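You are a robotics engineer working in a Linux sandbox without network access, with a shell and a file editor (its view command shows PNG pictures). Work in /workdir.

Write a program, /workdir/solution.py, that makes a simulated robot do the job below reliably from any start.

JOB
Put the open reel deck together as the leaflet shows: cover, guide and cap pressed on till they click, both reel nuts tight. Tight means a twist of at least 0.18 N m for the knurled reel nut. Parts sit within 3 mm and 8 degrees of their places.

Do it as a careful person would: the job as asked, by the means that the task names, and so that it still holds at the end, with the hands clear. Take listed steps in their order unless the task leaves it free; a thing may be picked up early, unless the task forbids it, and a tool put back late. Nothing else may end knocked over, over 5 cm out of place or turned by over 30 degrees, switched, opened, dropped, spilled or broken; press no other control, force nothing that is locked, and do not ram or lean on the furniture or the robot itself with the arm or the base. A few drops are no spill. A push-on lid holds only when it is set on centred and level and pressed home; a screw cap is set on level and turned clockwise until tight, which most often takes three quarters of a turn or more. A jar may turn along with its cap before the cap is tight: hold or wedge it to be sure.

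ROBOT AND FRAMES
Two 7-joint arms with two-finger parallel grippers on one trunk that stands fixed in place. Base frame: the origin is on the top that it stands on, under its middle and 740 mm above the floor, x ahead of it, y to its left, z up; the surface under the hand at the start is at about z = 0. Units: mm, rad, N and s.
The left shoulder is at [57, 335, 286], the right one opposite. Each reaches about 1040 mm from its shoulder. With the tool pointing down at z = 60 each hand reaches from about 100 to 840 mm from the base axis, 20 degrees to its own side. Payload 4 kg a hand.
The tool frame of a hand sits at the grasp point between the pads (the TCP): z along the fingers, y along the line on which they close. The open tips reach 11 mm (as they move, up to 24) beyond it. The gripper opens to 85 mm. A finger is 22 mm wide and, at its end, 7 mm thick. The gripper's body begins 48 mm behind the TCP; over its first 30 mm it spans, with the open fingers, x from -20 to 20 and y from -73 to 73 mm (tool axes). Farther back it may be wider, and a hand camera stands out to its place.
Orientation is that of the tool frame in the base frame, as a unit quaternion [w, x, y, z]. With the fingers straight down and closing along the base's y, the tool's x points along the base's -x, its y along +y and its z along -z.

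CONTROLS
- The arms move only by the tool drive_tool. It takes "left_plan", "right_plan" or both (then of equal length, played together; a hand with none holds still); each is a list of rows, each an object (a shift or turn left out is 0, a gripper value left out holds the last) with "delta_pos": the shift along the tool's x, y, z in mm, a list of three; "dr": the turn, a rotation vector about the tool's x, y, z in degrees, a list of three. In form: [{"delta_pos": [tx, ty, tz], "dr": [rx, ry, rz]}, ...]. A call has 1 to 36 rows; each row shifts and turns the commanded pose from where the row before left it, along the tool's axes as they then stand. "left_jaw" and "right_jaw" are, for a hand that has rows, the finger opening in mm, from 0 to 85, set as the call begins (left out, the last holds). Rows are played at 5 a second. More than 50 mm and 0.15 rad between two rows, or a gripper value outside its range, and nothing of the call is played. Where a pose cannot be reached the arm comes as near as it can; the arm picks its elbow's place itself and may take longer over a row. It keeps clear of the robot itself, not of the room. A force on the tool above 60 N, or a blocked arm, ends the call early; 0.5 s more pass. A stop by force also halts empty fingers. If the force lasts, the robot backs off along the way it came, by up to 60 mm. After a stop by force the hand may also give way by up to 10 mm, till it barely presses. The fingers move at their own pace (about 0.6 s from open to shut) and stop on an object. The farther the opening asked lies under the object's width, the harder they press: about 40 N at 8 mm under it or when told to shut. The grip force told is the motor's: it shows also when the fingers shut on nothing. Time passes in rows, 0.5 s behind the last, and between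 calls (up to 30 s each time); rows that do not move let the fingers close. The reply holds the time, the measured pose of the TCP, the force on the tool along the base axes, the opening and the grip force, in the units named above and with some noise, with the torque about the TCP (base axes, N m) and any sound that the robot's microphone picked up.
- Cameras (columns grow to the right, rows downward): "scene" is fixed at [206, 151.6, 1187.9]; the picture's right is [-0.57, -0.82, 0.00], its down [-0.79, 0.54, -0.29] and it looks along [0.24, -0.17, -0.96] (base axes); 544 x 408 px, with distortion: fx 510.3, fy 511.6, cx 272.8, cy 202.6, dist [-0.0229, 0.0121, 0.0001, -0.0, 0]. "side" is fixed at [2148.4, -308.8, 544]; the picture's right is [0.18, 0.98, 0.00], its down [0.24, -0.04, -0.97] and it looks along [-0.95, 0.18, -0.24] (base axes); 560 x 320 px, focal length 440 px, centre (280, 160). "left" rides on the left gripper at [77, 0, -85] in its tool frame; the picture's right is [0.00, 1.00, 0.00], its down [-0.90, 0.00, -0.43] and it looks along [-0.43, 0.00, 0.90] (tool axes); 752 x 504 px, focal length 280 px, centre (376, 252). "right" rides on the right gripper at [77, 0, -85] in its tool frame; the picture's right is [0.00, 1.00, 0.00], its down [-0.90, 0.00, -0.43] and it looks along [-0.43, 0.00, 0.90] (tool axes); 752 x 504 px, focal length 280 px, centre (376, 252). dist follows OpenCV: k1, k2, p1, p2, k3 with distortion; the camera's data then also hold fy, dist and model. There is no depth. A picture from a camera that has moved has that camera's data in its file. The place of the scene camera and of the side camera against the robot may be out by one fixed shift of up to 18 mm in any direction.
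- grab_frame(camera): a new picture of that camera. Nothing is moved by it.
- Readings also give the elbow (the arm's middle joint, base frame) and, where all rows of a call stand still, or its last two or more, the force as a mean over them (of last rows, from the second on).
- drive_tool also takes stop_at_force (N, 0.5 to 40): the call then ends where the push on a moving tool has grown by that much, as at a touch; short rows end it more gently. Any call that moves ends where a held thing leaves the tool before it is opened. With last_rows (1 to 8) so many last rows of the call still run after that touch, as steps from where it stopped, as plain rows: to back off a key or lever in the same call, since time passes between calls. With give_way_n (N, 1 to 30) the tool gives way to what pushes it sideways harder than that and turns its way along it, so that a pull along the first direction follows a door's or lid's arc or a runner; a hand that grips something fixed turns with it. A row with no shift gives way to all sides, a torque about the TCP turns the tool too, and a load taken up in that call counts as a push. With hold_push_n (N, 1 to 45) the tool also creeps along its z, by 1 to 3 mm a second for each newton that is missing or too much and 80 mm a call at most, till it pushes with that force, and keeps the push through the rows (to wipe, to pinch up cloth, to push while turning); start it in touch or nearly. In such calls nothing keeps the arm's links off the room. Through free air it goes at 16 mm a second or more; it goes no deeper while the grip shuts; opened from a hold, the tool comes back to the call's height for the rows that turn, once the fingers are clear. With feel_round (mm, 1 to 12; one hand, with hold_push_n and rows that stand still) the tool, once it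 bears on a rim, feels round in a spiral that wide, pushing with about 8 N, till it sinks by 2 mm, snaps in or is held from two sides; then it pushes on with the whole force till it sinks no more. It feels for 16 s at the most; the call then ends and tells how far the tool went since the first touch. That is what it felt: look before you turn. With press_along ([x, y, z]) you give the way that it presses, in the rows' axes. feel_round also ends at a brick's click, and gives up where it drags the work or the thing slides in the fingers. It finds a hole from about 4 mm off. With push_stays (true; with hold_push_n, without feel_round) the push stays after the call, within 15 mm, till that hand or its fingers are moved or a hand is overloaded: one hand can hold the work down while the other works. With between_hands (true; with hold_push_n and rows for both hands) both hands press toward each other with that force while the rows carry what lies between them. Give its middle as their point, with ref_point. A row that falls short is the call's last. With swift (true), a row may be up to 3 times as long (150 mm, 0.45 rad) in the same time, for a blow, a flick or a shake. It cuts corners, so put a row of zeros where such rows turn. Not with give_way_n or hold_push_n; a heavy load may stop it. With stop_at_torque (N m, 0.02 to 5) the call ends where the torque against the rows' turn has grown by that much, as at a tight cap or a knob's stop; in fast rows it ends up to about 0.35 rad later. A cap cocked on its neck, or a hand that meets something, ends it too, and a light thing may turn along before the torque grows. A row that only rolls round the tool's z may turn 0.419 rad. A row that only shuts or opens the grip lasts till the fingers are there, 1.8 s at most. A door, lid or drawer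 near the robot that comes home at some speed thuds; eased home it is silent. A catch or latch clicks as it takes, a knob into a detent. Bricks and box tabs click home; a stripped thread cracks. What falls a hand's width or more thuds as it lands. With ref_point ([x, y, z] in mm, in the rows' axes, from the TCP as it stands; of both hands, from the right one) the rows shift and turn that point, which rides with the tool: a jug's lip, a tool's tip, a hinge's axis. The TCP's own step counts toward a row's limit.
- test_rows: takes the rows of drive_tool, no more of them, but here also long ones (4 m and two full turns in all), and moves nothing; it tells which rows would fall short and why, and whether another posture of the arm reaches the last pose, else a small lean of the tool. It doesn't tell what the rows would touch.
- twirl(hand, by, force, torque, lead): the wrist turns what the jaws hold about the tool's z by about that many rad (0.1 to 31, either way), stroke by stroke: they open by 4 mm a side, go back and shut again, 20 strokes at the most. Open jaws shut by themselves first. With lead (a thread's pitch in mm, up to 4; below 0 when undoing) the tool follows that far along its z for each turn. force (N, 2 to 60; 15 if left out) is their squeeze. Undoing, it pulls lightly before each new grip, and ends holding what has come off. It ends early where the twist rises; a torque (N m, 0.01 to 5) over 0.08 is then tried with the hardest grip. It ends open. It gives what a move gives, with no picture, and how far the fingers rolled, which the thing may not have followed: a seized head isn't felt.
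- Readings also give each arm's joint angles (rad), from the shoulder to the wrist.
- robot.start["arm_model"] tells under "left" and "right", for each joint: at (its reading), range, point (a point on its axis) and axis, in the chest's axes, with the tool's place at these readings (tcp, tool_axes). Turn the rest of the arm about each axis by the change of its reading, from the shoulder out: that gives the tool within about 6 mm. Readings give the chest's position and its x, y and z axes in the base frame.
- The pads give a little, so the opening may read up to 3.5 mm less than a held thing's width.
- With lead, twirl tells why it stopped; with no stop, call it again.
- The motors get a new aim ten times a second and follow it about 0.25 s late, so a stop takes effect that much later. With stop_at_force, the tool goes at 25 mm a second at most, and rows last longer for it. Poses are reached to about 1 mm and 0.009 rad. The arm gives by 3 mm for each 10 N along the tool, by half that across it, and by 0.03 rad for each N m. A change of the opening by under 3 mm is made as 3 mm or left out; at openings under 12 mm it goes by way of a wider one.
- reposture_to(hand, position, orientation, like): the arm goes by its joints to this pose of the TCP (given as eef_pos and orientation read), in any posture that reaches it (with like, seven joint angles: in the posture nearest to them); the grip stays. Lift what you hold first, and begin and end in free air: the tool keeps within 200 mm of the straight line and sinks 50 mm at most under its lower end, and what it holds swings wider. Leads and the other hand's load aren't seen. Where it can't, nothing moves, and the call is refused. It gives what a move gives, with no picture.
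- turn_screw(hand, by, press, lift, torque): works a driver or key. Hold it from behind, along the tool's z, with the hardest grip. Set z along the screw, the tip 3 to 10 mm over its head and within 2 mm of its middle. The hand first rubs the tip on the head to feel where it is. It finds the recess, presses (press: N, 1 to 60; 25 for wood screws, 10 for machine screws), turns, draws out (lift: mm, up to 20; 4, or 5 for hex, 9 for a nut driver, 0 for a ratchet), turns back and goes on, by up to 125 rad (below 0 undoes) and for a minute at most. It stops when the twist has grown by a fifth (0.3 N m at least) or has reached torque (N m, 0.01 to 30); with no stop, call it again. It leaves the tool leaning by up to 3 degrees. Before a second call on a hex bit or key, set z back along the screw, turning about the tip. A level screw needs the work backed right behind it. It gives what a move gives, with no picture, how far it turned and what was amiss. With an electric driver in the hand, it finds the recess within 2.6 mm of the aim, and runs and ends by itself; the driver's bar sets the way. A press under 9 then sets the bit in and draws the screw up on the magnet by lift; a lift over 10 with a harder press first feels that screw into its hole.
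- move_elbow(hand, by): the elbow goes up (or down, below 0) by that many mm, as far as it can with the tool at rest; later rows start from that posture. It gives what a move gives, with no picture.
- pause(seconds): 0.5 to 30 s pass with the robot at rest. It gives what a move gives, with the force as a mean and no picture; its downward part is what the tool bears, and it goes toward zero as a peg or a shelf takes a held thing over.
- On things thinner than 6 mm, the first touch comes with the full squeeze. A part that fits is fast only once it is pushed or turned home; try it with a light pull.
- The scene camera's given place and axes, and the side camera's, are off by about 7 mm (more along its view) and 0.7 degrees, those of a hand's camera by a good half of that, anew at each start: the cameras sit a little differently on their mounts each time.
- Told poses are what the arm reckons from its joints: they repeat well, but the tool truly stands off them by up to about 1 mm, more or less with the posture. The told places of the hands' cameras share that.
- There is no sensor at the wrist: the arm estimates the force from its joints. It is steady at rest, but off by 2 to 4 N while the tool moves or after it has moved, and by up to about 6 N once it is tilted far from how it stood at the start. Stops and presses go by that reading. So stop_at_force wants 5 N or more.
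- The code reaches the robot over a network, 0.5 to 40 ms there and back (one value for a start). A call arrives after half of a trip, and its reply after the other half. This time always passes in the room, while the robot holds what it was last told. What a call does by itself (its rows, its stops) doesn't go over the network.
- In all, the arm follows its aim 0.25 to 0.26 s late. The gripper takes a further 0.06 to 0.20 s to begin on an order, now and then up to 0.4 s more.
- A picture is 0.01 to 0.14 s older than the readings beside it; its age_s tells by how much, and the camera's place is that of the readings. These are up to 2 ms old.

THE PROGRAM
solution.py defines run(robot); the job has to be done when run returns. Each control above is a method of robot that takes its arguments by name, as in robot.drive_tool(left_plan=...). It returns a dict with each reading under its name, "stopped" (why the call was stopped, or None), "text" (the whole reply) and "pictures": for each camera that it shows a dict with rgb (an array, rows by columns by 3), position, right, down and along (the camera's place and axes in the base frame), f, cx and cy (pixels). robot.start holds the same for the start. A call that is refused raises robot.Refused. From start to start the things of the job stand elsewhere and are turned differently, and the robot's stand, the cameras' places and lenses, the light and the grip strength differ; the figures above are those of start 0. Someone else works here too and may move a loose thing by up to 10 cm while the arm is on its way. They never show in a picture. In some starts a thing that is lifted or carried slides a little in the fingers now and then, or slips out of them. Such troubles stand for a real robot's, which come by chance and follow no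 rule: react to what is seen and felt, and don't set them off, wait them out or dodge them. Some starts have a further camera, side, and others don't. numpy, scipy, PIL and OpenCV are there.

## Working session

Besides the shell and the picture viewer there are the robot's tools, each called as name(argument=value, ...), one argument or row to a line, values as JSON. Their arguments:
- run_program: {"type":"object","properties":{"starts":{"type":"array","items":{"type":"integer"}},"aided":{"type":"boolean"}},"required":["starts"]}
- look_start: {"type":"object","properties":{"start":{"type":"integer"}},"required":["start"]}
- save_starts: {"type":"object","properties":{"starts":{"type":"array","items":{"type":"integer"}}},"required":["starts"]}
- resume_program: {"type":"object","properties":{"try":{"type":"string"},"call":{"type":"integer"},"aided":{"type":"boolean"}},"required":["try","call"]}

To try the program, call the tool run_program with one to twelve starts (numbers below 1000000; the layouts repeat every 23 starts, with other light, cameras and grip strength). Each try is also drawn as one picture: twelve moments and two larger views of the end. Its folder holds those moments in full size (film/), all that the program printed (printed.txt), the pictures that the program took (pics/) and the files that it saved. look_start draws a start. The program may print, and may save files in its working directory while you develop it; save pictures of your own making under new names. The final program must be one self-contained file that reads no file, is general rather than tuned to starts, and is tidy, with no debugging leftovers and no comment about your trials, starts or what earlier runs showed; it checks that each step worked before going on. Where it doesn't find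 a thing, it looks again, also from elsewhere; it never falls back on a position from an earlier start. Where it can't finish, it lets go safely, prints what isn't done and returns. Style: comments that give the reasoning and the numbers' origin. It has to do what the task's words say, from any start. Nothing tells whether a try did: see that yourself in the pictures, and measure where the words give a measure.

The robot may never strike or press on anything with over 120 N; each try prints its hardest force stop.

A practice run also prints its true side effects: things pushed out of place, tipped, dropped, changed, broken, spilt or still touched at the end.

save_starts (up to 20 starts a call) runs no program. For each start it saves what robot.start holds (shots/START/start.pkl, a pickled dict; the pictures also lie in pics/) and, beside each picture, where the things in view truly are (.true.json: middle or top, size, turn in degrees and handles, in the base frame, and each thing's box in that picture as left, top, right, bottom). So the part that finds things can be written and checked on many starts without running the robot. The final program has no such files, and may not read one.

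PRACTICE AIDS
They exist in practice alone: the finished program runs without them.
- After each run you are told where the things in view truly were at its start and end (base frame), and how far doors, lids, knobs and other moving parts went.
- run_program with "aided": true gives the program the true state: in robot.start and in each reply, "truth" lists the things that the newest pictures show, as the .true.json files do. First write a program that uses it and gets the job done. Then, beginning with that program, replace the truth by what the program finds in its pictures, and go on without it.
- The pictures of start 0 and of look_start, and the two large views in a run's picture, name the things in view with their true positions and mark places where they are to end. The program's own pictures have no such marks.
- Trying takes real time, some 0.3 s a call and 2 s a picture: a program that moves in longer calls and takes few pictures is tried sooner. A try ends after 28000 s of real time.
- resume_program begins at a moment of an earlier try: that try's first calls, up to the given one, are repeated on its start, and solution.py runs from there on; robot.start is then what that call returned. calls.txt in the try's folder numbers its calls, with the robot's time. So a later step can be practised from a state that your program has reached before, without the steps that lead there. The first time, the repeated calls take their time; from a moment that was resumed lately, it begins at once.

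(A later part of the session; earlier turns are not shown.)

```bash
cd /workdir && cat src/10_geometry.py src/20_robot_model.py src/30_vision.py
```

```text
import collections
import functools
import itertools
import re

import cv2
import numpy as np
from scipy.spatial.transform import Rotation

# ---------------------------------------------------------------------------
# Geometry. A pose is a 4 x 4 matrix; most helpers also take stacks of them.
# ---------------------------------------------------------------------------

X, Y, Z = np.eye(3)
DEG = np.pi / 180
inv, norm = np.linalg.inv, np.linalg.norm


def unit(v):
    return v / (norm(v, axis=-1, keepdims=True) + 1e-12)


def pose(p=(0, 0, 0), R=np.eye(3)):
    p = np.asarray(p, float)
    T = np.zeros(np.broadcast_shapes(p.shape[:-1], R.shape[:-2]) + (4, 4))
    T[..., :3, :3], T[..., :3, 3], T[..., 3, 3] = R, p, 1
    return T


def turn(axis, angle=1.0):
    """The pose that only turns, by angle (rad) about axis."""
    vectors = np.asarray(angle, float)[..., None] * axis
    R = Rotation.from_rotvec(vectors.reshape(-1, 3)).as_matrix()
    return pose(R=R.reshape(vectors.shape + (3,)))


def frame(p, z, x=X + 1e-3 * Y):
    """The pose at p with that z axis, and its x axis as near to x as can be."""
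    z = unit(z)
    y = unit(np.cross(z, x))
    return pose(p, np.stack([np.cross(y, z), y, np.broadcast_to(z, y.shape)], -1))


def nudge(T, step):
    """T shifted by step[:3] and turned by step[3:] about its own origin, in base axes."""
    return pose(T[..., :3, 3] + step[..., :3], turn(step[..., 3:])[..., :3, :3] @ T[..., :3, :3])


def move(T, points):
    return points @ np.swapaxes(T[..., :3, :3], -1, -2) + T[..., None, :3, 3]


def place(T, *point):
    return T[:3, :3] @ np.array(point, float) + T[:3, 3]


def rotvec(T):
    return cv2.Rodrigues(np.ascontiguousarray(T[:3, :3]))[0].ravel()


def gap(A, B):
    """Distance (mm) and angle (rad) between two poses."""
    return norm(A[:3, 3] - B[:3, 3]), norm(rotvec(inv(A) @ B))


def straight(A, B, step, angle=0.12):
    """Poses on the straight way from A (left out) to B, at most step mm and angle rad apart."""
    distance, twist = gap(A, B)
    n = int(np.ceil(max(distance / step, twist / angle, 1)))
    share = np.arange(1, n + 1)[:, None] / n
    return list(nudge(A, share * np.r_[B[:3, 3] - A[:3, 3], rotvec(B @ inv(A))]))


def grid(*ranges):
    return np.stack(np.meshgrid(*ranges, indexing='ij'), -1).reshape(-1, len(ranges))


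class Solid:
    """A box, or a cylinder about its z axis: for clearances and for what hides what."""

    def __init__(self, T, half, is_round=False):
        self.T, self.half, self.is_round = T, np.asarray(half, float), is_round
        extent = np.abs(T[:3, :3]) @ self.half
        self.low, self.high, self.inward = T[:3, 3] - extent, T[:3, 3] + extent, inv(T)[:3].tolist()

    def moved(self, T):
        return Solid(T @ self.T, self.half, self.is_round)

    def distance(self, x, y, z):
        """Signed distance of points from the surface."""
        local = [a * x + b * y + c * z + d for a, b, c, d in self.inward]
        half = self.half.tolist()
        if self.is_round:
            over = [np.sqrt(local[0] ** 2 + local[1] ** 2) - half[0], np.abs(local[2]) - half[2]]
        else:
            over = [np.abs(c) - h for c, h in zip(local, half)]
        return np.sqrt(sum(np.maximum(d, 0) ** 2 for d in over)) + np.minimum(functools.reduce(np.maximum, over), 0)

    def entry(self, origin, rays):
        """The multiple of each ray at which it enters the solid; inf where it misses."""
        o, d = (origin - self.T[:3, 3]) @ self.T[:3, :3], rays @ self.T[:3, :3] + 1e-9
        a, b = (-self.half - o) / d, (self.half - o) / d
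        near, far = np.minimum(a, b).max(-1), np.maximum(a, b).min(-1)
        if self.is_round:
            flat = d[..., 0] ** 2 + d[..., 1] ** 2
            middle = -(d[..., :2] @ o[:2]) / flat
            square = middle ** 2 - (o[:2] @ o[:2] - self.half[0] ** 2) / flat
            chord = np.sqrt(np.maximum(square, 0))
            near, far = np.maximum(near, middle - chord), np.minimum(far, middle + chord)
        return np.where((near < far) & (far > 0), near, np.inf)

    def skin(self, step):
        """Points on the surface, about step apart."""
        ticks = [np.linspace(-h, h, int(np.ceil(2 * h / step)) + 1) for h in self.half]
        points = grid(*ticks)
        points = points[np.isclose(np.abs(points), self.half).any(1)]
        if self.is_round:
            flat = points[:, :2]
            flat *= (np.abs(flat).max(1) / (norm(flat, axis=1) + 1e-9))[:, None]
        return move(self.T, points)


def box(x0, x1, y0, y1, z0, z1):
    low, high = np.array([x0, y0, z0], float), np.array([x1, y1, z1], float)
    return Solid(pose((low + high) / 2), np.abs(high - low) / 2)


def rod(x, y, radius, z0, z1):
    return Solid(pose((x, y, (z0 + z1) / 2)), (radius, radius, abs(z1 - z0) / 2), True)


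def link(y0, z0, y1, z1, half_x, half_thickness):
    """A bar across x that runs from one point of the y-z plane to another."""
    a, b = np.array([0, y0, z0], float), np.array([0, y1, z1], float)
    return Solid(frame((a + b) / 2, b - a, X), (half_x, half_thickness, norm(b - a) / 2))


def clearance(balls, solids, enough=16.0):
    """Least room between balls (x, y, z, radius in the last axis) and solids, per set of balls;
    room beyond enough isn't measured."""
    sets = balls.reshape(-1, *balls.shape[-2:])
    x, y, z, radii = np.ascontiguousarray(np.moveaxis(sets, -1, 0), np.float32)
    low = np.stack([(c - radii).min(1) for c in (x, y, z)], 1) - enough
    high = np.stack([(c + radii).max(1) for c in (x, y, z)], 1) + enough
    room = np.full(len(sets), float(enough))
    for solid in solids:
        near = np.flatnonzero(((solid.high > low) & (solid.low < high)).all(1))
        if len(near):
            room[near] = np.minimum(room[near], (solid.distance(x[near], y[near], z[near]) - radii[near]).min(1))
    return room.reshape(balls.shape[:-2])


def balls_at(T, balls):
    points = move(T, balls[:, :3])
    return np.concatenate([points, np.broadcast_to(balls[:, 3:], points.shape[:-1] + (1,))], -1)


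def as_balls(points, radius=0.0):
    return np.column_stack([points, np.full(len(points), radius)])


# ---------------------------------------------------------------------------
# The robot's own shape and kinematics.
# ---------------------------------------------------------------------------

CAMERA_IN_TOOL = frame((77, 0, -85), np.array([-0.43, 0, 0.903]), Y)
WRIST = 309.5           # from the wrist's centre to the TCP, by the arm model
REACH = (262, 700)      # shoulder to wrist: the elbow's range allows 243 to 735
FULL_REACH = 724        # where it has to be: the elbow is then still bent by 20 degrees
JOINT_MARGIN = 0.04


def tip(width):
    """How far the finger tips reach beyond the TCP: they swing on 57.5 mm links, 11 to 24 mm."""
    return np.sqrt(57.5 ** 2 - (width / 2 - 5.5) ** 2) - 33


def finger_solids(width):
    """Each finger's pad, carrier, inner link and outer links at that opening, and the palm."""
    h, t = width / 2, tip(width)
    solids = []
    for s in (1, -1):
        solids += [box(-11, 11, s * h, s * (h + 7.5), t - 38, t),
                   link(s * (h + 7.5), t - 9, s * (h + 24), t - 51, 13.5, 7),
                   link(s * (h + 7), t - 42, s * 13, -80, 19.5, 7),
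                   link(s * (h + 24), t - 46, s * (55 + width / 8), -74, 19.5, 8)]
    return solids + [box(-20, 20, -30, 30, -80, -50)]


@functools.lru_cache(None)
def hand_balls(width):
    """The whole hand as balls in the tool frame: fine on the fingers, coarse behind them."""
    pads = [s.skin(6 if s.half[0] < 15 else 13) for s in finger_solids(width)]
    knuckles = [(0, y, -92, 24) for y in (-42, 0, 42)]
    body = [(0, 0, z, 46) for z in range(-120, -311, -27)]
    cameras = [(77, 0, -88, 31), (55, 0, -115, 26), (60, 26, -170, 30), (60, -26, -170, 30)]
    return np.vstack([as_balls(np.vstack(pads)), knuckles, body, cameras])


class Chain:
    """Forward and inverse kinematics of one arm, from robot.start['arm_model']."""

    def __init__(self, start, hand):
        model = start['arm_model'][hand]
        chest = pose(start['chest position'], np.array(start['chest axes'], float).T)
        self.zero, self.limits = np.array(model['at']), np.array(model['range'])
        self.points = move(chest, np.array(model['point']))
        self.axes = unit(np.array(model['axis']) @ chest[:3, :3].T)
        tool_axes = np.array(model['tool_axes'])
        self.tool = chest @ frame(model['tcp'], tool_axes[2], tool_axes[0])
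        self.shoulder = np.array([*self.points[0, :2], self.points[1, 2]])
        self.twists = np.zeros((7, 4, 4))
        self.twists[:, :3, :3] = np.cross(np.eye(3), self.axes[:, None])
        self.twists[:, :3, 3] = np.cross(self.points, self.axes)
        self.squares = self.twists @ self.twists

    def forward(self, q):
        """The tool's pose, and a point and the axis of each joint."""
        a = (q - self.zero)[:, None, None]
        T = np.eye(4) + np.sin(a) * self.twists + (1 - np.cos(a)) * self.squares
        for i in range(1, 7):
            T[i] = T[i - 1] @ T[i]
        points = (T[:, :3, :3] @ self.points[..., None])[..., 0] + T[:, :3, 3]
        return T[6] @ self.tool, points, (T[:, :3, :3] @ self.axes[..., None])[..., 0]

    def solve(self, goal, q, afresh=False):
        """Joints for goal by least motion from q, as drive_tool picks them; None if there are none.
        Afresh, the elbow stays straight up and the hand's roll may go either way round."""
        for _ in range(40):
            T, points, axes = self.forward(q)
            error = np.r_[(goal[:3, 3] - T[:3, 3]) / 300, rotvec(goal @ inv(T))]
            if norm(error) < 1e-3:
                if afresh:
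                    q[6] = (q[6] + np.pi) % (2 * np.pi) - np.pi
                inside = np.abs(q - self.limits.mean(1)) < np.ptp(self.limits, axis=1) / 2 - JOINT_MARGIN
                return q if inside.all() else None
            J = np.vstack([np.cross(axes, T[:3, 3] - points).T / 300, axes.T])
            if afresh:
                J[:, 2] = 0
            step = J.T @ np.linalg.solve(J @ J.T + 5e-4 * np.eye(6), error)
            q = q + step * min(1, 0.3 / (np.abs(step).max() + 1e-9))
        return None

    def reach(self, T):
        """The vector from the shoulder to the wrist for tool poses T."""
        return T[..., :3, 3] - WRIST * T[..., :3, 2] - self.shoulder

    def posture(self, goal):
        """Joints for goal with the elbow straight up; None if there are none."""
        out = self.reach(goal)
        if not REACH[0] - 8 < norm(out) < FULL_REACH + 4:
            return None
        q = np.array([np.arctan2(out[1], out[0]) * self.axes[0, 2], 0.6, 0, 1.5, 0, 1.0, 0])
        T, _, axes = self.forward(q)
        q[6] = rotvec(goal @ inv(T)) @ axes[6]
        return self.solve(goal, q, afresh=True)

    def link_balls(self, q):
        """Upper arm and forearm as balls; their housings are up to 110 mm thick."""
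        _, points, _ = self.forward(q)
        return as_balls(np.vstack([np.linspace(points[1], points[3], 12)[2:],
                                   np.linspace(points[3], points[5], 8)[1:]]), 55)


# ---------------------------------------------------------------------------
# Vision. Things are found by laying wire models of them on the pictures' edges,
# which light and colour cast hardly change.
# ---------------------------------------------------------------------------

class Wire:
    """Samples along a thing's edges. A row holds a point, the edge's direction there, the
    normals of the two faces that meet in it, and its weight when both faces are in view: low
    for a crease between like colours. On the outline it weighs 1."""

    def __init__(self, *pieces):
        self.rows = np.vstack(pieces).astype(np.float32)
        self.points, self.along = self.rows[:, 0:3], self.rows[:, 3:6]

    def thinned(self, count):
        return Wire(self.rows[::max(1, len(self.rows) // count)])

    def weights(self, eye):
        """How much each sample counts from eye, which is given in the thing's own frame."""
        first, second = (eye @ n.T > (self.points * n).sum(1)
                         for n in (self.rows[:, 6:9], self.rows[:, 9:12]))
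        return (first ^ second) + self.rows[:, 12] * (first & second)


def wire_rows(points, along, first, second, weight):
    return np.hstack([np.broadcast_to(a, (len(points), np.shape(a)[-1]))
                      for a in (points, along, first, second, [weight])])


def line(a, b, first=Z, second=Z, weight=1.0, step=4.0):
    a, b = np.array(a, float), np.array(b, float)
    n = max(2, round(norm(b - a) / step))
    return wire_rows(a + (np.arange(n)[:, None] + 0.5) / n * (b - a), unit(b - a), first, second, weight)


def ring(radius, z, first=90, second=90, weight=1.0, at=(0, 0), arc=(0, 360), step=3.0):
    """A circle round the z axis; the faces' normals are given as degrees above the level."""
    n = max(6, round(radius * (arc[1] - arc[0]) * DEG / step))
    a = (arc[0] + (np.arange(n) + 0.5) / n * (arc[1] - arc[0])) * DEG
    out = np.column_stack([np.cos(a), np.sin(a), 0 * a])
    faces = [np.cos(e * DEG) * out + np.sin(e * DEG) * Z for e in (first, second)]
    return wire_rows(radius * out + (*at, z), np.cross(Z, out), *faces, weight)


def flanks(radius, z0, z1):
    """A cylinder's side as 24 upright lines, of which only the two on the outline count."""
    def out(degrees):
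        return np.array([np.cos(degrees * DEG), np.sin(degrees * DEG), 0])
    return np.vstack([line(radius * out(a) + z0 * Z, radius * out(a) + z1 * Z,
                           out(a - 7.5), out(a + 7.5), 0) for a in range(0, 360, 15)])


def rectangle(x0, x1, y0, y1, z=0.0, step=4.0, face=None, weight=1.0):
    """A flat mark; or, with face, the edges between that face and the four sides."""
    corners = [(x0, y0, z), (x1, y0, z), (x1, y1, z), (x0, y1, z)]
    return np.vstack([line(corners[i], corners[(i + 1) % 4], Z if face is None else face,
                           Z if face is None else side, weight, step)
                      for i, side in enumerate((-Y, X, Y, -X))])


def block(x0, x1, y0, y1, z0, z1, step=4.0, weight=0.0):
    """All twelve edges of a box."""
    uprights = [line((x, y, z0), (x, y, z1), sx * X, sy * Y, weight, step)
                for x, sx in ((x0, -1), (x1, 1)) for y, sy in ((y0, -1), (y1, 1))]
    return np.vstack([rectangle(x0, x1, y0, y1, z1, step, Z, weight),
                      rectangle(x0, x1, y0, y1, z0, step, -Z, weight), *uprights])


class View:
    """One picture, with its camera and what is worked out from it."""

    COARSE = 4      # the map of what hides what has a quarter of the picture's resolution

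    def __init__(self, picture, lens=None, own=()):
        self.K = np.array([[picture['f'], 0, picture['cx']],
                           [0, picture.get('fy', picture['f']), picture['cy']], [0, 0, 1]])
        self.rgb = np.ascontiguousarray(picture['rgb'])
        if 'dist' in picture:
            self.rgb = cv2.undistort(self.rgb, self.K, np.asarray(picture['dist'], float))
        self.told = frame(picture['position'], picture['along'], picture['right'])
        self.lens, self.own = lens or Lens(), own
        self.fields, self.hidden_from = {}, None
        self.shade([])

    @property
    def T(self):
        return self.told @ self.lens.mount

    def shade(self, solids):
        """Note for each pixel the depth from which these solids, or the own hand, hide things."""
        rows, columns = (np.arange(0, n + self.COARSE, self.COARSE) for n in self.rgb.shape[:2])
        pixels = grid(rows, columns, [1])[:, [1, 0, 2]]
        rays = pixels @ inv(self.K).T @ self.T[:3, :3].T
        depth = np.full(len(rays), 1e4)
        for solid in [*solids, *(s.moved(self.told @ inv(CAMERA_IN_TOOL)) for s in self.own)]:
            depth = np.minimum(depth, solid.entry(self.T[:3, 3], rays) + 3)
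        depth = depth.reshape(len(rows), len(columns)).astype(np.float32)
        depth[[0, -2, -1]] = depth[:, [0, -2, -1]] = 0
        self.hidden_from = cv2.erode(depth, np.ones((3, 3)))

    def gradients(self):
        """Colour gradients along x and y as shares of the brightness around, and their noise."""
        image = cv2.GaussianBlur(self.rgb.astype(np.float32), (0, 0), 0.7)
        level = cv2.GaussianBlur(image.mean(2), (0, 0), 6)[..., None] + 30
        gx, gy = (cv2.Scharr(image, -1, dx, 1 - dx) / (32 * level) for dx in (1, 0))
        return gx, gy, max(0.008, 2.5 * np.median(np.hypot(gx, gy)[::5, ::5].max(2)))

    def field(self, blur):
        """Thin edges as doubled-angle directions, spread over blur pixels; 1 on an edge."""
        if blur not in self.fields:
            gx, gy, noise = self.gradients()
            edges = cv2.Canny(*(np.int16(g * 1e4) for g in (gx, gy)), noise * 1e4, noise * 1.5e4,
                              L2gradient=True) > 0
            along = np.dstack([(gy * gy - gx * gx).sum(2), -2 * (gx * gy).sum(2)])
            along *= (edges / (norm(along, axis=2) + 3 * noise ** 2))[..., None]
            spread = cv2.GaussianBlur(along, (0, 0), blur) * blur * 2.5
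            self.fields[blur] = (spread / np.maximum(1, norm(spread, axis=2))[..., None]).astype(np.float16)
        return self.fields[blur].astype(np.float32)

    def colours(self):
        """How well each pixel fits each class of colour, from 0 to 1. Colours are taken against
        the deck's plate; the bounds lie midway between what the parts, boards and table show."""
        if 'colours' not in self.fields:
            image = cv2.GaussianBlur(self.rgb.astype(np.float32), (0, 0), 1) * self.lens.gains.astype(np.float32)
            red, green, blue = np.log(image + 0.05).transpose(2, 0, 1)
            light, ruddy, golden = image.mean(2), red - green, green - blue

            def above(value, bound, width):
                return np.clip((value - bound) / width + 0.5, 0, 1)
            grey = above(0.3, ruddy, 0.15) * above(ruddy, -0.12, 0.1) * above(0.35, golden, 0.25)
            classes = dict(teal=above(-0.05, ruddy, 0.1), dark=grey * above(0.52, light, 0.25),
                           steel=grey * above(light, 0.36, 0.15), red=above(ruddy, 0.6, 0.3),
                           brass=above(golden, 0.36, 0.2) * above(0.5, ruddy, 0.2))
            self.fields['colours'] = {name: np.uint8(255 * fit) for name, fit in classes.items()}
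        return self.fields['colours']

    def project(self, T, points):
        """Pixels and depths of points that are given in the frames T."""
        M = (self.K @ (inv(self.T) @ T)[..., :3, :]).astype(np.float32 if T.ndim > 2 else float)
        seen = points @ np.swapaxes(M[..., :3], -1, -2) + M[..., None, :, 3]
        return seen[..., :2] / np.maximum(seen[..., 2:], 1), seen[..., 2]

    @staticmethod
    def sample(image, pixels):
        flat = np.clip(pixels, -9, 9999).reshape(-1, pixels.shape[-2], 2).astype(np.float32)
        return cv2.remap(image, flat, None, cv2.INTER_LINEAR).reshape(pixels.shape[:-1] + image.shape[2:])

    def shows(self, pixels, depth):
        return (depth > 20) & (depth < self.sample(self.hidden_from, pixels / self.COARSE))

    def outline(self, wire, T):
        """The wire's samples as pixels, their directions in the picture, and their weights."""
        pixels, depth = self.project(T, wire.points)
        along = unit(self.project(T, wire.points + wire.along)[0] - pixels)
        return pixels, along, wire.weights(self.eye(T)) * self.shows(pixels, depth)

    def eye(self, T):
        """The camera's place in the frames T."""
        return ((self.T[:3, 3] - T[..., :3, 3])[..., None] * T[..., :3, :3]).sum(-2).astype(np.float32)

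    def pair_up(self, wire, T, reach, gradients):
        """For each sample in view, the picture's edge within reach pixels across it."""
        pixels, along, weight = self.outline(wire, T)
        keep = weight > 0
        if not keep.any():
            return np.zeros((0, 3)), np.zeros((0, 2)), np.zeros((0, 2)), np.zeros(0)
        pixels, along, weight = pixels[keep], along[keep], weight[keep]
        across = along[:, ::-1] * (1, -1)
        offsets = np.arange(-reach - 0.5, reach + 0.6, 0.5)
        probes = pixels[:, None] + offsets[:, None] * across[:, None]
        gx, gy = (self.sample(g, probes) for g in gradients[:2])
        rise, slant = (norm(gx * d[:, :1, None] + gy * d[:, 1:, None], axis=2) for d in (across, along))
        before, here, after = rise[:, :-2], rise[:, 1:-1], rise[:, 2:]
        is_edge = (here >= before) & (here > after) & (here > 1.5 * gradients[2]) & (here > 1.7 * slant[:, 1:-1])
        merit = is_edge * np.sqrt(here) * np.exp(-(offsets[1:-1] / reach) ** 2)
        best = np.arange(len(merit)), merit.argmax(1)
        fraction = 0.5 * (before - after)[best] / np.minimum((before - 2 * here + after)[best], -1e-9)
        found = pixels + (offsets[1:-1][best[1]] + 0.5 * np.clip(fraction, -1, 1))[:, None] * across
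        return wire.points[keep], found, across, weight * np.where(is_edge[best], 1, -1)


class Lens:
    """What is learnt about one camera: how it sits on its mount, and its colour cast."""

    def __init__(self):
        self.mount, self.gains = np.eye(4), np.full(3, 1 / 150)


def match(wire, poses, views, blur):
    """For each pose, the share of the wire's visible samples that lie on like-directed edges.
    Hits count only as far as they run in several directions, or any straight edge would pass for
    a disc seen edge on. A quarter of a view's worth of misses is added, so that a glimpse doesn't
    score high."""
    def all_round(weight, doubled):
        total = weight.sum(1).clip(0)
        return np.sqrt((total ** 2 - (np.einsum('ps,psk->pk', weight, doubled) ** 2).sum(1)).clip(0))
    hits, seen = np.zeros((2, len(poses)))
    for view in views:
        field = view.field(blur)
        for i in range(0, len(poses), 1000):
            pixels, along, weight = view.outline(wire, poses[i:i + 1000])
            x, y = along[..., 0], along[..., 1]
            doubled = np.stack([x * x - y * y, 2 * x * y], -1)
            hits[i:i + 1000] += all_round(weight * np.einsum('psk,psk->ps', view.sample(field, pixels), doubled), doubled)
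            seen[i:i + 1000] += all_round(weight, doubled)
    return hits / (seen + 0.25 * wire.weights(np.array([200, 0, 400], np.float32)).sum())


def tint(patches, poses, views):
    """For each pose, the share of the visible samples of patches (colour: Wire) that have their colour."""
    hits, seen = np.zeros((2, len(poses)))
    for view, (colour, patch), i in itertools.product(views, patches.items(), range(0, len(poses), 4000)):
        pixels, depth = view.project(poses[i:i + 4000], patch.points)
        weight = patch.weights(view.eye(poses[i:i + 4000])) * view.shows(pixels, depth)
        hits[i:i + 4000] += (weight * view.sample(view.colours()[colour], pixels)).sum(1) / 255
        seen[i:i + 4000] += weight.sum(1)
    return hits / (seen + 0.5)


def climb(score, starts, spread, rounds=6, tries=60):
    """Improve each start by random steps (six spreads: mm and rad) that shrink round by round."""
    random, best = np.random.default_rng(0), np.array(starts)
    for k in range(rounds):
        steps = random.normal(size=(len(best), tries, 6)) * spread * 0.7 ** k
        steps[:, 0] = 0
        poses = nudge(best[:, None], steps)
        scores = score(poses.reshape(-1, 4, 4)).reshape(len(best), tries)
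        best = poses[np.arange(len(best)), scores.argmax(1)]
    order = np.argsort(-scores.max(1))
    return best[order], scores.max(1)[order]


def refine(wire, T, views, spread, reaches=(4, 2.5, 1.5), lens=None, as_seen=None):
    """Fit the pose to a fraction of a pixel, T with that spread being the belief beforehand;
    with lens, fit that camera's mount as well (the task gives it about 4 mm and 0.4 degrees);
    as_seen may tell, view by view, where to look for the edges at first.
    Returns the pose and the share of the visible samples that end within a pixel of an edge."""
    spread = np.r_[spread, [4, 4, 8, 0.01, 0.01, 0.01] if lens else []] + 1e-6
    x, mount = np.zeros(len(spread)), lens.mount if lens else None
    gradients = [view.gradients() for view in views]

    def misfit(x):
        if lens:
            lens.mount = mount @ nudge(np.eye(4), x[6:])
        now = nudge(T, x[:6])
        return np.concatenate([((view.project(now, points)[0] - found) * across).sum(1)
                               for view, (points, found, across, _) in zip(views, pairs)])

    for reach in reaches:
        guesses, as_seen = as_seen or [nudge(T, x[:6])] * len(views), None
        pairs = [v.pair_up(wire, guess, min(reach, 5), g) for v, guess, g in zip(views, guesses, gradients)]
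        weight = np.concatenate([p[3] for p in pairs])
        for _ in range(3):
            error = misfit(x)
            J = np.column_stack([(misfit(x + d) - error) / 1e-3 for d in np.diag(spread) * 1e-3])
            trust = np.maximum(weight, 0) / (1 + (3 * error / reach) ** 2) ** 2
            x = x - spread * np.linalg.solve(J.T * trust @ J + np.eye(len(x)), J.T * trust @ error + x / spread)
        error = misfit(x)
    return nudge(T, x[:6]), np.maximum(weight, 0) @ (np.abs(error) < 1) / (np.abs(weight).sum() + 3)
```

```bash
cd /workdir && cat src/40_models.py src/50_world.py
```

```text
# ---------------------------------------------------------------------------
# The things of the job, as measured on them (mm). The deck's frame has x to the right, y to
# the back and its origin in the middle of the top plate; a part's origin is its centre.
# ---------------------------------------------------------------------------

PLATE = 68.0            # height of the deck's top plate over the table
BOARD = 9.0             # thickness of the two boards
SUPPLY, TAKE_UP, GUIDE_POST, ROLLER_POST, HEADS = (-80, 50), (80, 50), (-85, -56), (78, -64), (0, -53)

DECK_MARKS = [ring(31, 0.9, at=SUPPLY, step=5), ring(31, 0.9, at=TAKE_UP, step=5),              # grey discs
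              rectangle(-133.5, -82.5, -112.5, -87.5, 0.9), rectangle(-136, -80, -115, -85, 0.9),   # meter
              block(-31.6, 31.6, -66.5, -39.4, 0.9, 6.9)]                                       # head plate
DECK_FINE = Wire(*DECK_MARKS)
DECK_WIRE = Wire(*(marks[::2] for marks in DECK_MARKS), rectangle(-54, 54, -116, -100.3, 3, 8),
                 *(line((x, -122, 2), (x, 125, 2), step=10) for x in (-165, -152, 152, 165)),
                 *(line((-152, y, 0), (152, y, 0), step=14) for y in (-122, 125)))
DECK_BODY = [box(-165, 165, -126, 129, -PLATE, 0), box(-165, -152, -126, 129, 0, 4),
             box(152, 165, -126, 129, 0, 4)]
DECK_FITTINGS = [box(-58, 58, -120, -96, 0, 12),                # the keys, with room to spare
                 box(-32, 32, -67, -39, 0, 15), rod(67, -50, 3.5, 0, 15)]           # heads, capstan
POSTS = {SUPPLY: rod(*SUPPLY, 4.5, 0, 38), TAKE_UP: rod(*TAKE_UP, 4.5, 0, 38),
         GUIDE_POST: rod(*GUIDE_POST, 4, 0, 14), ROLLER_POST: rod(*ROLLER_POST, 4.5, 0, 22.5)}

# A board's frame lies on the table; its reel sits on a post toward its +y end.
BOARD_WIRE = Wire(block(-95, 95, -155, 155, 0, BOARD, step=10))
BOARD_BODY = box(-95, 95, -155, 155, 0, BOARD)
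BOARD_POSTS = [rod(0, 75, 13, 0, 44), rod(0, 75, 4.5, 0, 54),
               *(rod(x, y, 4, 0, 18) for x, y in ((-45.5, -38), (45.5, -38), (-45.5, -114), (59, -114)))]
REEL_STAND = (0, 75, 50)

# The leaflet leans back on its stand; the arms have to pass over its top edge.
LEAFLET_CORNERS = [(-210, -95, 2), (210, -95, 2), (210, 58, 264), (-210, 58, 264)]
LEAFLET_WIRE = Wire(*(line(LEAFLET_CORNERS[i - 1], LEAFLET_CORNERS[i], Z, -Y, step=20) for i in range(4)))
LEAFLET_BODY = [link(-93, 0, 62, 264, 212, 6), box(-212, 212, -95, 100, 0, 8)]

# The camera pole between the arms, with the lever of its clamp.
POLE = [rod(0, 0, 60, 0, 1200), box(-100, 115, -35, 35, 0, 145)]


def reel_wire():
    """The upper flange with its three windows; spokes point to 90, 210 and 330 degrees."""
    rows = [ring(63.5, 6, 90, 0, step=7), ring(63.5, -6, 0, 0, step=7), ring(4.5, 6)]
    window = np.vstack([ring(54.5, 6, arc=(-11, 71), step=6), ring(20.5, 6, arc=(-2, 62)),
                        *(line(*(place(turn(Z, a * DEG), r, side * half, 6) for r, half in ((19, 9.5), (51, 17))))
                          for a, side in ((-30, 1), (90, -1)))])
    for k in range(3):
        R = turn(Z, k * 120 * DEG)[:3, :3]
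        rows.append(np.column_stack([window[:, :12].reshape(-1, 3).dot(R.T).reshape(-1, 12), window[:, 12]]))
    return Wire(*rows)


REEL_WIRE = reel_wire()


class Kind:
    """A sort of part: its body, its edges, its patches of colour and the score that these usually
    reach on it; the most pitch (degrees) of a grip in which it can be fitted, and the turns about
    its axis in which it may end."""

    def __init__(self, body, wire, patches, usual, width=None, either_way_up=False, most_pitch=45,
                 turns=range(0, 360, 15)):
        self.body, self.wire, self.patches, self.usual = body, wire, patches, usual
        self.either_way_up, self.most_pitch, self.turns = either_way_up, most_pitch, turns
        self.width, self.height = width or 2 * body.half[1], 2 * body.half[2]
        self.least_width = self.width - 5       # the pads give by up to 3.5 mm
        self.balls = as_balls(body.skin(max(5, body.half[0] / 5)))

    def opening(self, width, tight):
        """The opening at which the fingers pass a part of that width; a reel's window leaves little room."""
        return min(85, width + (7 if tight or self is REEL else 16))


def turned(radius, half, *details, crease=0.5):
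    """The wire of a cylinder, with further details."""
    return Wire(ring(radius, half, 90, 0, crease), ring(radius, -half, -90, 0, crease),
                flanks(radius, -half, half), *details)


def on_faces(radius, half, step=3.0):
    return np.vstack([ring(radius, half, step=step), ring(radius, -half, -90, -90, step=step)])


def on_side(radius, z):
    return ring(radius, z, 0, 0, step=8)


COVER = Kind(box(-35.5, 35.5, -17.5, 17.5, -12, 12),
             Wire(block(-35.2, 35.2, -17.3, 17.3, -12, 12, weight=0.5),
                  rectangle(-28, 28, -1.6, 1.6, 12, weight=0.5),                            # the stripe on top
                  *(line((-32, y, -12), (32, y, -12), -Z, -Z, 0.5) for y in (-14.3, 14.3))),  # the walls, from below
             dict(teal=Wire(*(line(a - 30 * X, a + 30 * X, n, n, step=15) for n in (Z, -Z, Y, -Y)
                              for a in (n * (0, 17.5, 12) + np.cross(n, X) * s * (0, 10, 6) for s in (1, -1))))),
             0.6, most_pitch=15, turns=(0, 180))
ROLLER = Kind(rod(0, 0, 13, -7, 7), turned(12.9, 6.6, on_faces(4.4, 6.8), on_faces(6.7, 7), crease=0.2),
              dict(dark=Wire(on_faces(10, 7, 8), on_side(13, 0))), 0.72, either_way_up=True)
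GUIDE = Kind(rod(0, 0, 12, -9, 9),
             Wire(ring(11.9, 8.8, 90, 0, 0.6), ring(11.9, -8.7, -90, 0, 0.6), ring(11.8, 5, 0, 0, 0.5),
                  ring(11.8, -5, 0, 0, 0.5), flanks(10, -4, 4)),
             dict(brass=Wire(on_faces(8, 9, 8), on_side(10, 0))), 0.52)
CAP = Kind(rod(0, 0, 9.5, -6.5, 6.5),
           Wire(ring(9.3, 4.9, 65, 0, step=1.5), ring(9.3, -6.3, -90, -90, step=2), ring(9.3, -6.3, 0, 0, 0.7),
                flanks(9.5, -6, 4.5), ring(3.8, -6.3, -90, -90, step=2)),
           dict(steel=Wire(ring(5, 6, step=5), ring(7, -6.5, -90, -90, step=7))), 0.48)
PLATTER = Kind(rod(0, 0, 26, -7, 7), turned(25.8, 6.7, on_faces(4.6, 7, 2)),
               dict(dark=Wire(on_faces(12, 7, 12), on_faces(22, 7, 14))), 0.68, either_way_up=True)
NUT = Kind(rod(0, 0, 14, -8.5, 8.5),
           Wire(ring(12.3, 8.1, 90, 0, 0.7), ring(13.8, -8.3, -90, 0, 0.6), ring(12.6, -4, 0, 0), flanks(12.7, -4, 8),
                on_faces(3.3, 8, 1.5)),
           dict(steel=Wire(ring(8, 8.5, step=5)), dark=Wire(ring(9, -8.5, -90, -90, step=6), on_side(13.5, -6.3))),
           0.66, width=25, most_pitch=0)
REEL = Kind(rod(0, 0, 63.5, -6, 6), REEL_WIRE, dict(red=Wire(on_faces(59, 6, 15), on_faces(13, 6, 10))),
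            0.68, width=10, either_way_up=True, most_pitch=30, turns=(0, 120, 240))


class Seat:
    """A part's place on the deck: on which post, its underside how high, and whether it clicks.
    Less than entered above that, it is on the post rather than on its tip: a push fit begins to
    bear 1 to 3 mm up, and a nut 6 mm up, where the thread begins."""

    def __init__(self, kind, at, level, post_top, entered=8.0, clicks=False):
        self.T, self.rise = pose((*at, level + kind.height / 2)), post_top - level
        self.entered, self.clicks = entered, clicks


# The leaflet's steps by their numbers; within a step the order is free.
STEPS = [(2, 'head cover', COVER, Seat(COVER, HEADS, 0, 15, 5, clicks=True)),
         (3, 'pinch roller', ROLLER, Seat(ROLLER, ROLLER_POST, 1.5, 22.5)),
         (3, 'tape guide', GUIDE, Seat(GUIDE, GUIDE_POST, 1.5, 14, 6, clicks=True)),
         (4, 'roller cap', CAP, Seat(CAP, ROLLER_POST, 16, 22.5, 3.5, clicks=True)),
         (5, 'supply platter', PLATTER, Seat(PLATTER, SUPPLY, 2, 38)),
         (5, 'take-up platter', PLATTER, Seat(PLATTER, TAKE_UP, 2, 38)),
         (6, 'silver reel', REEL, Seat(REEL, SUPPLY, 16, 38)),
         (6, 'red reel', REEL, Seat(REEL, TAKE_UP, 16, 38)),
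         (7, 'supply nut', NUT, Seat(NUT, SUPPLY, 28, 38)),
         (7, 'take-up nut', NUT, Seat(NUT, TAKE_UP, 28, 38))]


# ---------------------------------------------------------------------------
# What is known about the table.
# ---------------------------------------------------------------------------

class Part:
    """One part: where it is (None while that isn't known) and whether it is on the deck yet."""

    def __init__(self, step, name, kind, seat):
        self.step, self.name, self.kind, self.seat = step, name, kind, seat
        self.T, self.last_seen, self.fitted = None, None, False
        self.seen_by = None         # the arm that has measured T from close by
        self.shunned = []           # poses of the hand from which a grip has failed
        self.cornered = False       # whether no grip with the usual room was found

    def solid(self):
        return self.kind.body.moved(self.T)

    def is_near_seat(self, deck, height, angle):
        """Whether it is on its post, at most that high over its seat and turned from it by at most that angle."""
        off = inv(deck @ self.seat.T) @ self.T
        if self.kind in (COVER, REEL):
            askew = min(gap(turn(Z, degrees * DEG), off)[1] for degrees in self.kind.turns)
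        else:
            askew = np.arccos(min(1, off[2, 2]))
        return norm(off[:2, 3]) < 2.5 and off[2, 3] < height and askew < angle

    def lose(self, T):
        """It is no longer where it was known to be, at T."""
        self.T, self.last_seen, self.seen_by = None, T[:3, 3], None


class World:
    """Poses of everything found so far, and the solids that follow from them."""

    def __init__(self):
        self.deck, self.leaflet, self.boards, self.arms = None, None, [], []
        self.parts = [Part(*step) for step in STEPS]

    def known(self, without=()):
        return [part for part in self.parts if part.T is not None and part not in without]

    def arms_near(self, point):
        return sorted(self.arms, key=lambda arm: norm(arm.chain.shoulder - point))

    def blinds(self, without=()):
        """What may hide a part from a camera."""
        solids = [rod(*arm.chain.shoulder[:2], 48, 0, 340) for arm in self.arms]
        if self.deck is not None:
            solids += [s.moved(self.deck) for s in DECK_BODY]
        if self.leaflet is not None:
            solids.append(LEAFLET_BODY[0].moved(self.leaflet))
        return solids + [part.solid() for part in self.known(without)]

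    def shaded(self, views, *without):
        """The views, told what hides what; the parts that are looked for hide nothing."""
        for view in views:
            view.shade(self.blinds(without))
        return views

    def fixtures(self):
        """The deck and the boards with all that stands out from them."""
        deck = [] if self.deck is None else [s.moved(self.deck) for s in (*DECK_BODY, *DECK_FITTINGS, *POSTS.values())]
        return deck + [s.moved(board) for board in self.boards for s in (BOARD_BODY, *BOARD_POSTS)]

    def obstacles(self, arm, without=(), links=False):
        """What that arm's hand, or its links, must keep clear of."""
        # Until the leaflet, the tallest thing on the table, is found, it may be anywhere.
        solids = [box(-3000, 3000, -3000, 3000, -500, 265 if self.leaflet is None else 0), *POLE]
        for other in self.arms:
            if other is not arm:
                solids += other.as_solids()
            if other is not arm or not links:
                solids.append(rod(*other.chain.shoulder[:2], 52, 0, 350))
        if self.leaflet is not None:
            solids += [s.moved(self.leaflet) for s in LEAFLET_BODY]
        return solids + self.fixtures() + [part.solid() for part in self.known(without)]
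```

```bash
cd /workdir && cat src/60_arm.py src/70_survey.py
```

```text
# ---------------------------------------------------------------------------
# Moving an arm clear of everything that is known.
# ---------------------------------------------------------------------------

class Trouble(Exception):
    """A step did not go as planned."""


class GiveUp(Exception):
    """The job cannot be finished."""


class Arm:
    """One arm with its gripper and camera."""

    ROOM = 14           # mm kept between the hand and anything else on the way
    LINK_ROOM = 4       # the links' balls are roomy already

    def __init__(self, robot, hand, world):
        self.robot, self.hand, self.world = robot, hand, world
        self.chain, self.lens = Chain(robot.start, hand), Lens()
        self.deck = None            # the deck's pose by this arm's own reckoning
        self.held = None            # the part in the fingers ...
        self.in_hand = None         # ... and its pose in the tool frame
        self.snapped = False        # whether a push fit was heard to snap on, and not to pop off again
        self.note(robot.start)
        self.aim = self.T           # the commanded pose, from which the rows count
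        self.jaw = self.width

    def note(self, reply):
        w, x, y, z = reply[self.hand + '_orientation']
        self.T = pose(reply[self.hand + '_eef_pos'], Rotation.from_quat([x, y, z, w]).as_matrix())
        self.q = np.array(reply[self.hand + '_joint angles'])
        self.width, self.force = reply[self.hand + '_width'], np.array(reply[self.hand + '_ft_force'])
        self.reply = reply
        return reply

    def call(self, control, **arguments):
        try:
            reply = self.note(getattr(self.robot, control)(**arguments))
        except self.robot.Refused as refusal:
            raise Trouble(f'{control} was refused: {refusal}') from None
        for sound in re.findall('snap|pop', ''.join(re.findall('heard:.*', reply['text']))):
            self.snapped = sound == 'snap'
        if reply['stopped'] or control != 'drive_tool' or 'hold_push_n' in arguments:
            self.aim = self.T
        if self.held and self.jaw == 0 and (self.width < self.held.kind.least_width
                                            or 'left the tool' in (reply['stopped'] or '')):
            part, self.held = self.held, None
            part.lose(self.T @ self.in_hand)
            raise Trouble(f'the {part.name} left the fingers')
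        return reply

    def drive(self, poses, jaw=None, **options):
        """Play poses as rows; returns why the arm stopped early, or None."""
        if jaw is not None:
            self.jaw = options[self.hand + '_jaw'] = float(np.clip(jaw, 0, 85))
        for i in range(0, len(poses), 36):
            rows = []
            for T in poses[i:i + 36]:
                step, self.aim = inv(self.aim) @ T, T
                rows.append({'delta_pos': step[:3, 3].tolist(), 'dr': (rotvec(step) / DEG).tolist()})
            stopped = self.call('drive_tool', **{self.hand + '_plan': rows}, **options)['stopped']
            if stopped:
                return stopped
        return None

    def grip(self, jaw):
        """Set the opening and wait for the fingers, which may start 0.6 s late."""
        self.drive([self.aim] * 3, jaw)

    def shut(self):
        self.drive([self.aim] * 6, 0)

    def release(self, opening):
        """Open the fingers and draw them straight back."""
        if self.held:
            self.held.lose(self.T @ self.in_hand)
        self.held = None
        self.grip(opening)
        self.glide(backed_off(self.aim))

    def glide(self, goal, step=12, **options):
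        return self.drive(straight(self.aim, goal, step), **options)

    def trim(self, goal, within=0.4):
        """Even out what is left between the measured pose and goal, in free air."""
        for _ in range(3):
            distance, angle = gap(self.T, goal)
            if distance < within and angle < within / 50:
                return
            if distance > 2 or angle > 0.02:
                self.aim = self.T
                self.glide(goal)
            else:
                self.drive([self.aim @ inv(self.T) @ goal] * 2)
                self.aim = goal

    def look(self):
        picture = self.robot.grab_frame(camera=self.hand)['pictures'][self.hand]
        return View(picture, self.lens, finger_solids(self.width))

    # -- planning

    def balls(self):
        hand = hand_balls(round(self.width))
        return np.vstack([hand, balls_at(self.in_hand, self.held.kind.balls)]) if self.held else hand

    def as_solids(self):
        """This arm as an obstacle for the other one."""
        _, points, _ = self.chain.forward(self.q)
        spine = [points[1], points[3], points[5], place(self.T, 0, 0, 25)]
        return [Solid(frame((a + b) / 2, b - a), (r, r, norm(b - a) / 2 + 30), True)
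                for a, b, r in zip(spine, spine[1:], (65, 65, 110))]

    def follow(self, q, poses):
        """The postures that the arm will take along poses, if they are in reach and its links stay clear."""
        postures = []
        for T in poses:
            q = self.chain.solve(T, q)
            if q is None:
                return None
            postures.append(q)
        links = np.array([self.chain.link_balls(q) for q in postures])
        return postures if clearance(links, self.world.obstacles(self, links=True)).min() > self.LINK_ROOM else None

    def raised(self, T, height):
        """T lifted to that height, and drawn in or out as far as the arm's reach asks."""
        T = pose(Z * max(0, height - T[2, 3])) @ T
        out = self.chain.reach(T)
        level = np.sqrt(max(np.clip(norm(out), *REACH) ** 2 - out[2] ** 2, 1e4))
        return pose(unit(out * (1, 1, 0)) * (level - norm(out[:2]))) @ T

    def route(self, goal, q=None, start=None, balls=None, solids=None):
        """Poses to goal: up, across by the joints, down; as low as is clear. None if no way is."""
        q, start = (self.q, self.aim) if q is None else (q, start)
        balls = self.balls() if balls is None else balls
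        solids = solids or self.world.obstacles(self)
        ends = clearance(balls_at(np.array([start, goal]), balls), solids)
        step = 22 if self.held else 40
        for height in (0, 120, 160, 210, 280, 350):
            a, b = self.raised(start, height), self.raised(goal, height)
            up = self.follow(q, straight(start, a, step))
            far = self.chain.posture(b)
            if up is None or far is None:
                continue
            n = int(np.abs(far - up[-1]).max() / 0.05) + 2
            across = [self.chain.forward(q)[0] for q in np.linspace(up[-1], far, n)[1:-1]]
            fine = [start]
            for T in [a, *across, b, goal]:
                fine += straight(fine[-1], T, 8, 0.04)
            fine = np.array(fine)
            # Near the ends the way may be as narrow as the ends themselves are.
            away = [norm(fine[:, :3, 3] - T[:3, 3], axis=1) for T in (start, goal)]
            need = np.minimum(self.ROOM, np.minimum(*(e - 0.7 + 0.1 * d for e, d in zip(ends, away))))
            if (clearance(balls_at(fine[::2], balls), solids) < need[::2]).any():
                continue
            path = eased(fine, step)
            if self.follow(q, path):
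                return path
        return None

    def travel(self, *goals):
        """Go through free air to the first of goals to which there is a way; from the rest pose, if need be."""
        path = next(filter(None, map(self.route, goals)), None)
        if path is None:
            self.retire()
            path = next(filter(None, map(self.route, goals)), None)
        if path is None:
            raise Trouble(f'the {self.hand} arm finds no clear way')
        stopped = self.drive(path + path[-1:] * 3)      # still rows, for the arm to come to rest
        if stopped:
            raise Trouble(stopped)
        self.trim(path[-1], 2)

    def straighten(self, goal):
        """Go to goal by the joints, with the elbow up: least-motion moves let it wander off."""
        q = self.chain.posture(goal)
        if q is not None:
            x, y, z, w = Rotation.from_matrix(goal[:3, :3]).as_quat()
            self.call('reposture_to', hand=self.hand, position=goal[:3, 3].tolist(),
                      orientation=[w, x, y, z], like=q.tolist())

    def rest_pose(self):
        """High, turned out to the arm's own side and with the wrist's roll in mid range."""
        out = turn(Z, np.sign(self.chain.shoulder[1]) * 25 * DEG)[:3, 0]
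        return frame((self.chain.shoulder * (1, 1, 0) + 400 * out + 370 * Z), -Z, out)

    def retire(self):
        """Go to the rest pose; if no planned way leads there, straight up and then by the joints."""
        rest = self.rest_pose()
        if gap(self.T, rest)[0] < 20:
            return
        path = self.route(rest)
        if path is None or self.drive(path):
            self.glide(self.raised(self.T, rest[2, 3]), 25, stop_at_force=20)
        if path is None or abs(self.q[2]) > 0.2 or gap(self.T, rest)[0] > 20:
            self.straighten(rest)

    def viewpoints(self, target, distance, earlier=(), slant=10, fresh_roll=False, along=None):
        """Poses within reach from which the camera sees target above the fingers, the best first: about
        slant degrees off the vertical, from another side than the earlier views, and near at hand."""
        polar, azimuth, roll = (grid([1, 15, 28, 42, 55], np.arange(0, 360, 30), np.arange(0, 360, 30)) * DEG).T
        toward = np.column_stack([np.sin(polar) * np.cos(azimuth), np.sin(polar) * np.sin(azimuth), np.cos(polar)])
        sight = frame(target + distance * toward, -toward) @ turn(Z, roll)
        poses = sight @ inv(CAMERA_IN_TOOL @ turn(X, 10 * DEG))
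        out = self.chain.reach(poses)
        cost = (np.abs(polar / DEG - slant) / 12 + 3 * (1 + poses[:, 2, 2])
                - 0.3 * poses[:, :3, 0] @ self.T[:3, 0] - 0.3 * (poses[:, :3, 0] * unit(out)).sum(1))
        for view in earlier:
            cost += 2.5 * np.maximum(0, 1 - norm(toward - unit(view.T[:3, 3] - target), axis=1) / 0.6)
            if fresh_roll:
                cost += 2 * np.maximum(0, poses[:, :3, 1] @ view.T[:3, 0]) ** 2
        if along is not None:
            cost += 12 * (0.6 - np.abs(toward @ along)).clip(0)
        for solid in self.world.blinds():
            cost += 3 * (solid.entry(target, toward) < distance)
        cost[(norm(out, axis=1) < REACH[0]) | (norm(out, axis=1) > REACH[1])] = np.inf
        balls, solids = self.balls(), self.world.obstacles(self)
        for i in np.argsort(cost)[:np.isfinite(cost).sum()]:
            if clearance(balls_at(poses[i], balls), solids, 30) > self.ROOM + 6:
                q = self.chain.posture(poses[i])
                if q is not None and abs(q[6]) < 2.7 and abs(q[5]) > 0.15 and self.follow(q, [poses[i]]):
                    yield poses[i]

    def take_turn(self):
        """Only one arm is over the table at a time."""
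        for other in self.world.arms:
            if other is not self:
                other.retire()

    def look_at(self, target, distance, earlier=(), **wishes):
        self.take_turn()
        self.travel(*itertools.islice(self.viewpoints(target, distance, earlier, **wishes), 8))
        return self.look()


def eased(poses, step):
    """Pick rows from closely spaced poses, at most step mm apart and gentler at both ends."""
    cost = np.cumsum([0] + [max(d / step, a / 0.11) for d, a in map(gap, poses[:-1], poses[1:])])
    rows, last = [], 0
    while last < len(poses) - 1:
        pace = min(1, 0.3 + 0.4 * min(cost[last], cost[-1] - cost[last]))
        last = max(last + 1, np.searchsorted(cost, cost[last] + pace, 'right') - 1)
        rows.append(poses[last])
    return rows


# ---------------------------------------------------------------------------
# Finding the deck, the leaflet and the boards.
# ---------------------------------------------------------------------------

LEVEL = np.array([1, 1, 0, 0, 0, 0.008])    # spread of a thing that only shifts and turns on a level
MOVED = 112                                 # someone may move a thing by up to 10 cm


def level_poses(T, xs, ys, degrees):
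    """A grid of shifts and turns in the frame T."""
    g = grid(xs, ys, degrees)
    return T @ pose(g * (1, 1, 0)) @ turn(Z, g[:, 2] * DEG)


def search(wire, poses, views, step):
    """The best of poses, which lie about step mm apart, improved; and its score."""
    scores = match(wire.thinned(60), poses, views, 3)
    best, score = climb(lambda T: match(wire, T, views, 1.5), poses[np.argsort(-scores)[:25]], LEVEL * step / 2)
    return best[0], score[0]


def find_deck(robot, world):
    """Roughly from the scene camera, or else from a hand; the deck's wire scores about 0.65
    on the deck and up to 0.45 elsewhere."""
    poses = level_poses(pose(PLATE * Z), np.arange(200, 850, 12), np.arange(-450, 450, 12), np.arange(0, 360, 6))
    world.deck, score = search(DECK_WIRE, poses, [View(robot.grab_frame(camera='scene')['pictures']['scene'])], 12)
    for arm in world.arms:
        if score > 0.5:
            return
        world.deck = None
        view = arm.look_at(np.array([480, 0.2 * arm.chain.shoulder[1], PLATE]), 450)
        arm.retire()
        world.deck, score = search(DECK_WIRE, poses, [view], 12)
    if score < 0.4:
        raise Trouble('the deck was not found')


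def calibrate(deck, views, lens):
    """Fit the deck and the camera's mount together. Till then each picture shows the deck
    somewhere else, by up to 15 mm, so its edges are first looked for view by view."""
    as_seen = []
    for view in views:
        view.shade([])
        near = deck @ pose(grid(*[np.arange(-20, 21, 4)] * 3))
        starts = near[np.argsort(-match(DECK_WIRE, near, [view], 3))[:8]]
        best, _ = climb(lambda T: match(DECK_WIRE, T, [view], 1.5), starts, np.array([2, 2, 2, 0.005, 0.005, 0.01]))
        as_seen.append(best[0])
    return refine(DECK_FINE, deck, views, (8, 8, 0.1, 0.002, 0.002, 0.03), (40, 5, 3, 2, 1.5), lens, as_seen)


def white_balance(deck, views, lens):
    """Take the deck's plate, most of which is bare, as this camera's white."""
    plate = grid(np.arange(-140, 141, 8), np.arange(-80, 116, 8), [0.0])
    colours = []
    for view in views:
        pixels, depth = view.project(deck, plate)
        colours.append(view.sample(view.rgb, pixels)[view.shows(pixels, depth)])
    lens.gains = 1 / np.median(np.vstack(colours), 0)


def survey_deck(arm, world):
    """Look at the deck from several sides and with several rolls of the hand: that gives both
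    its pose, as this arm reckons, and how the camera sits on its mount."""
    views = [arm.look_at(place(world.deck, 0, 0, 0), 400)]
    near = np.arange(-48, 49, 6)
    world.deck, _ = search(DECK_WIRE, level_poses(world.deck, near, near, np.arange(-4, 5, 2)), views, 6)
    if world.leaflet is None:
        front = [views[0]]
        for x in (-80, 80):
            front.append(arm.look_at(place(world.deck, x, 200, 40), 420, front, slant=30))
        poses = level_poses(world.deck @ pose(-PLATE * Z), np.arange(-160, 161, 10), np.arange(220, 481, 10),
                            np.arange(-36, 37, 3))
        world.leaflet, _ = search(LEAFLET_WIRE, poses, front, 10)
    for _ in range(4):
        views.append(arm.look_at(place(world.deck, 0, -10, 0), 240, views, slant=42, fresh_roll=True))
    arm.deck, share = calibrate(world.deck, views, arm.lens)
    if share < 0.6:     # nine in ten of the samples find their edge when the fit is right
        raise Trouble(f'the {arm.hand} camera does not make out the deck')
    white_balance(arm.deck, views, arm.lens)
    world.deck = arm.deck


def follow_deck(arm):
    """Look for the deck anew; if it has been moved, so has all that is on it. Returns whether it has."""
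    world, views = arm.world, []
    for _ in range(2):
        views.append(arm.look_at(arm.deck[:3, 3], 330, views, slant=20))
    near = np.arange(-MOVED, MOVED, 7)
    T, _ = search(DECK_WIRE, level_poses(arm.deck, near, near, np.arange(-30, 31, 3)), views, 7)
    T, share = refine(DECK_WIRE, T, views, 2 * LEVEL)
    if share < 0.4 or np.less(gap(T, arm.deck), (2, DEG)).all():
        return False
    shift = T @ inv(arm.deck)
    for part in world.known():
        if part.T[2, 3] > PLATE:
            part.T = shift @ part.T
    for knower in (world, *world.arms):
        knower.deck = shift @ knower.deck
    return True


def survey_side(arm, world, side):
    """Four pictures that cover the table on one side of the deck (side is -1 or 1)."""
    return [arm.look_at(place(world.deck, side * x, y, -PLATE), 300)
            for x, y in ((265, -105), (430, -105), (430, 105), (265, 105))]


def find_board(world, side, views):
    """The board on that side. Its wire is the same both ways round; its reel stands toward the back."""
    poses = level_poses(world.deck @ pose(-PLATE * Z), side * np.arange(250, 430, 6), np.arange(-150, 151, 6),
                        np.arange(-24, 25, 2))
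    board, _ = search(BOARD_WIRE, poses, world.shaded(views), 6)
    return refine(BOARD_WIRE, board, views, 3 * LEVEL)[0]
```

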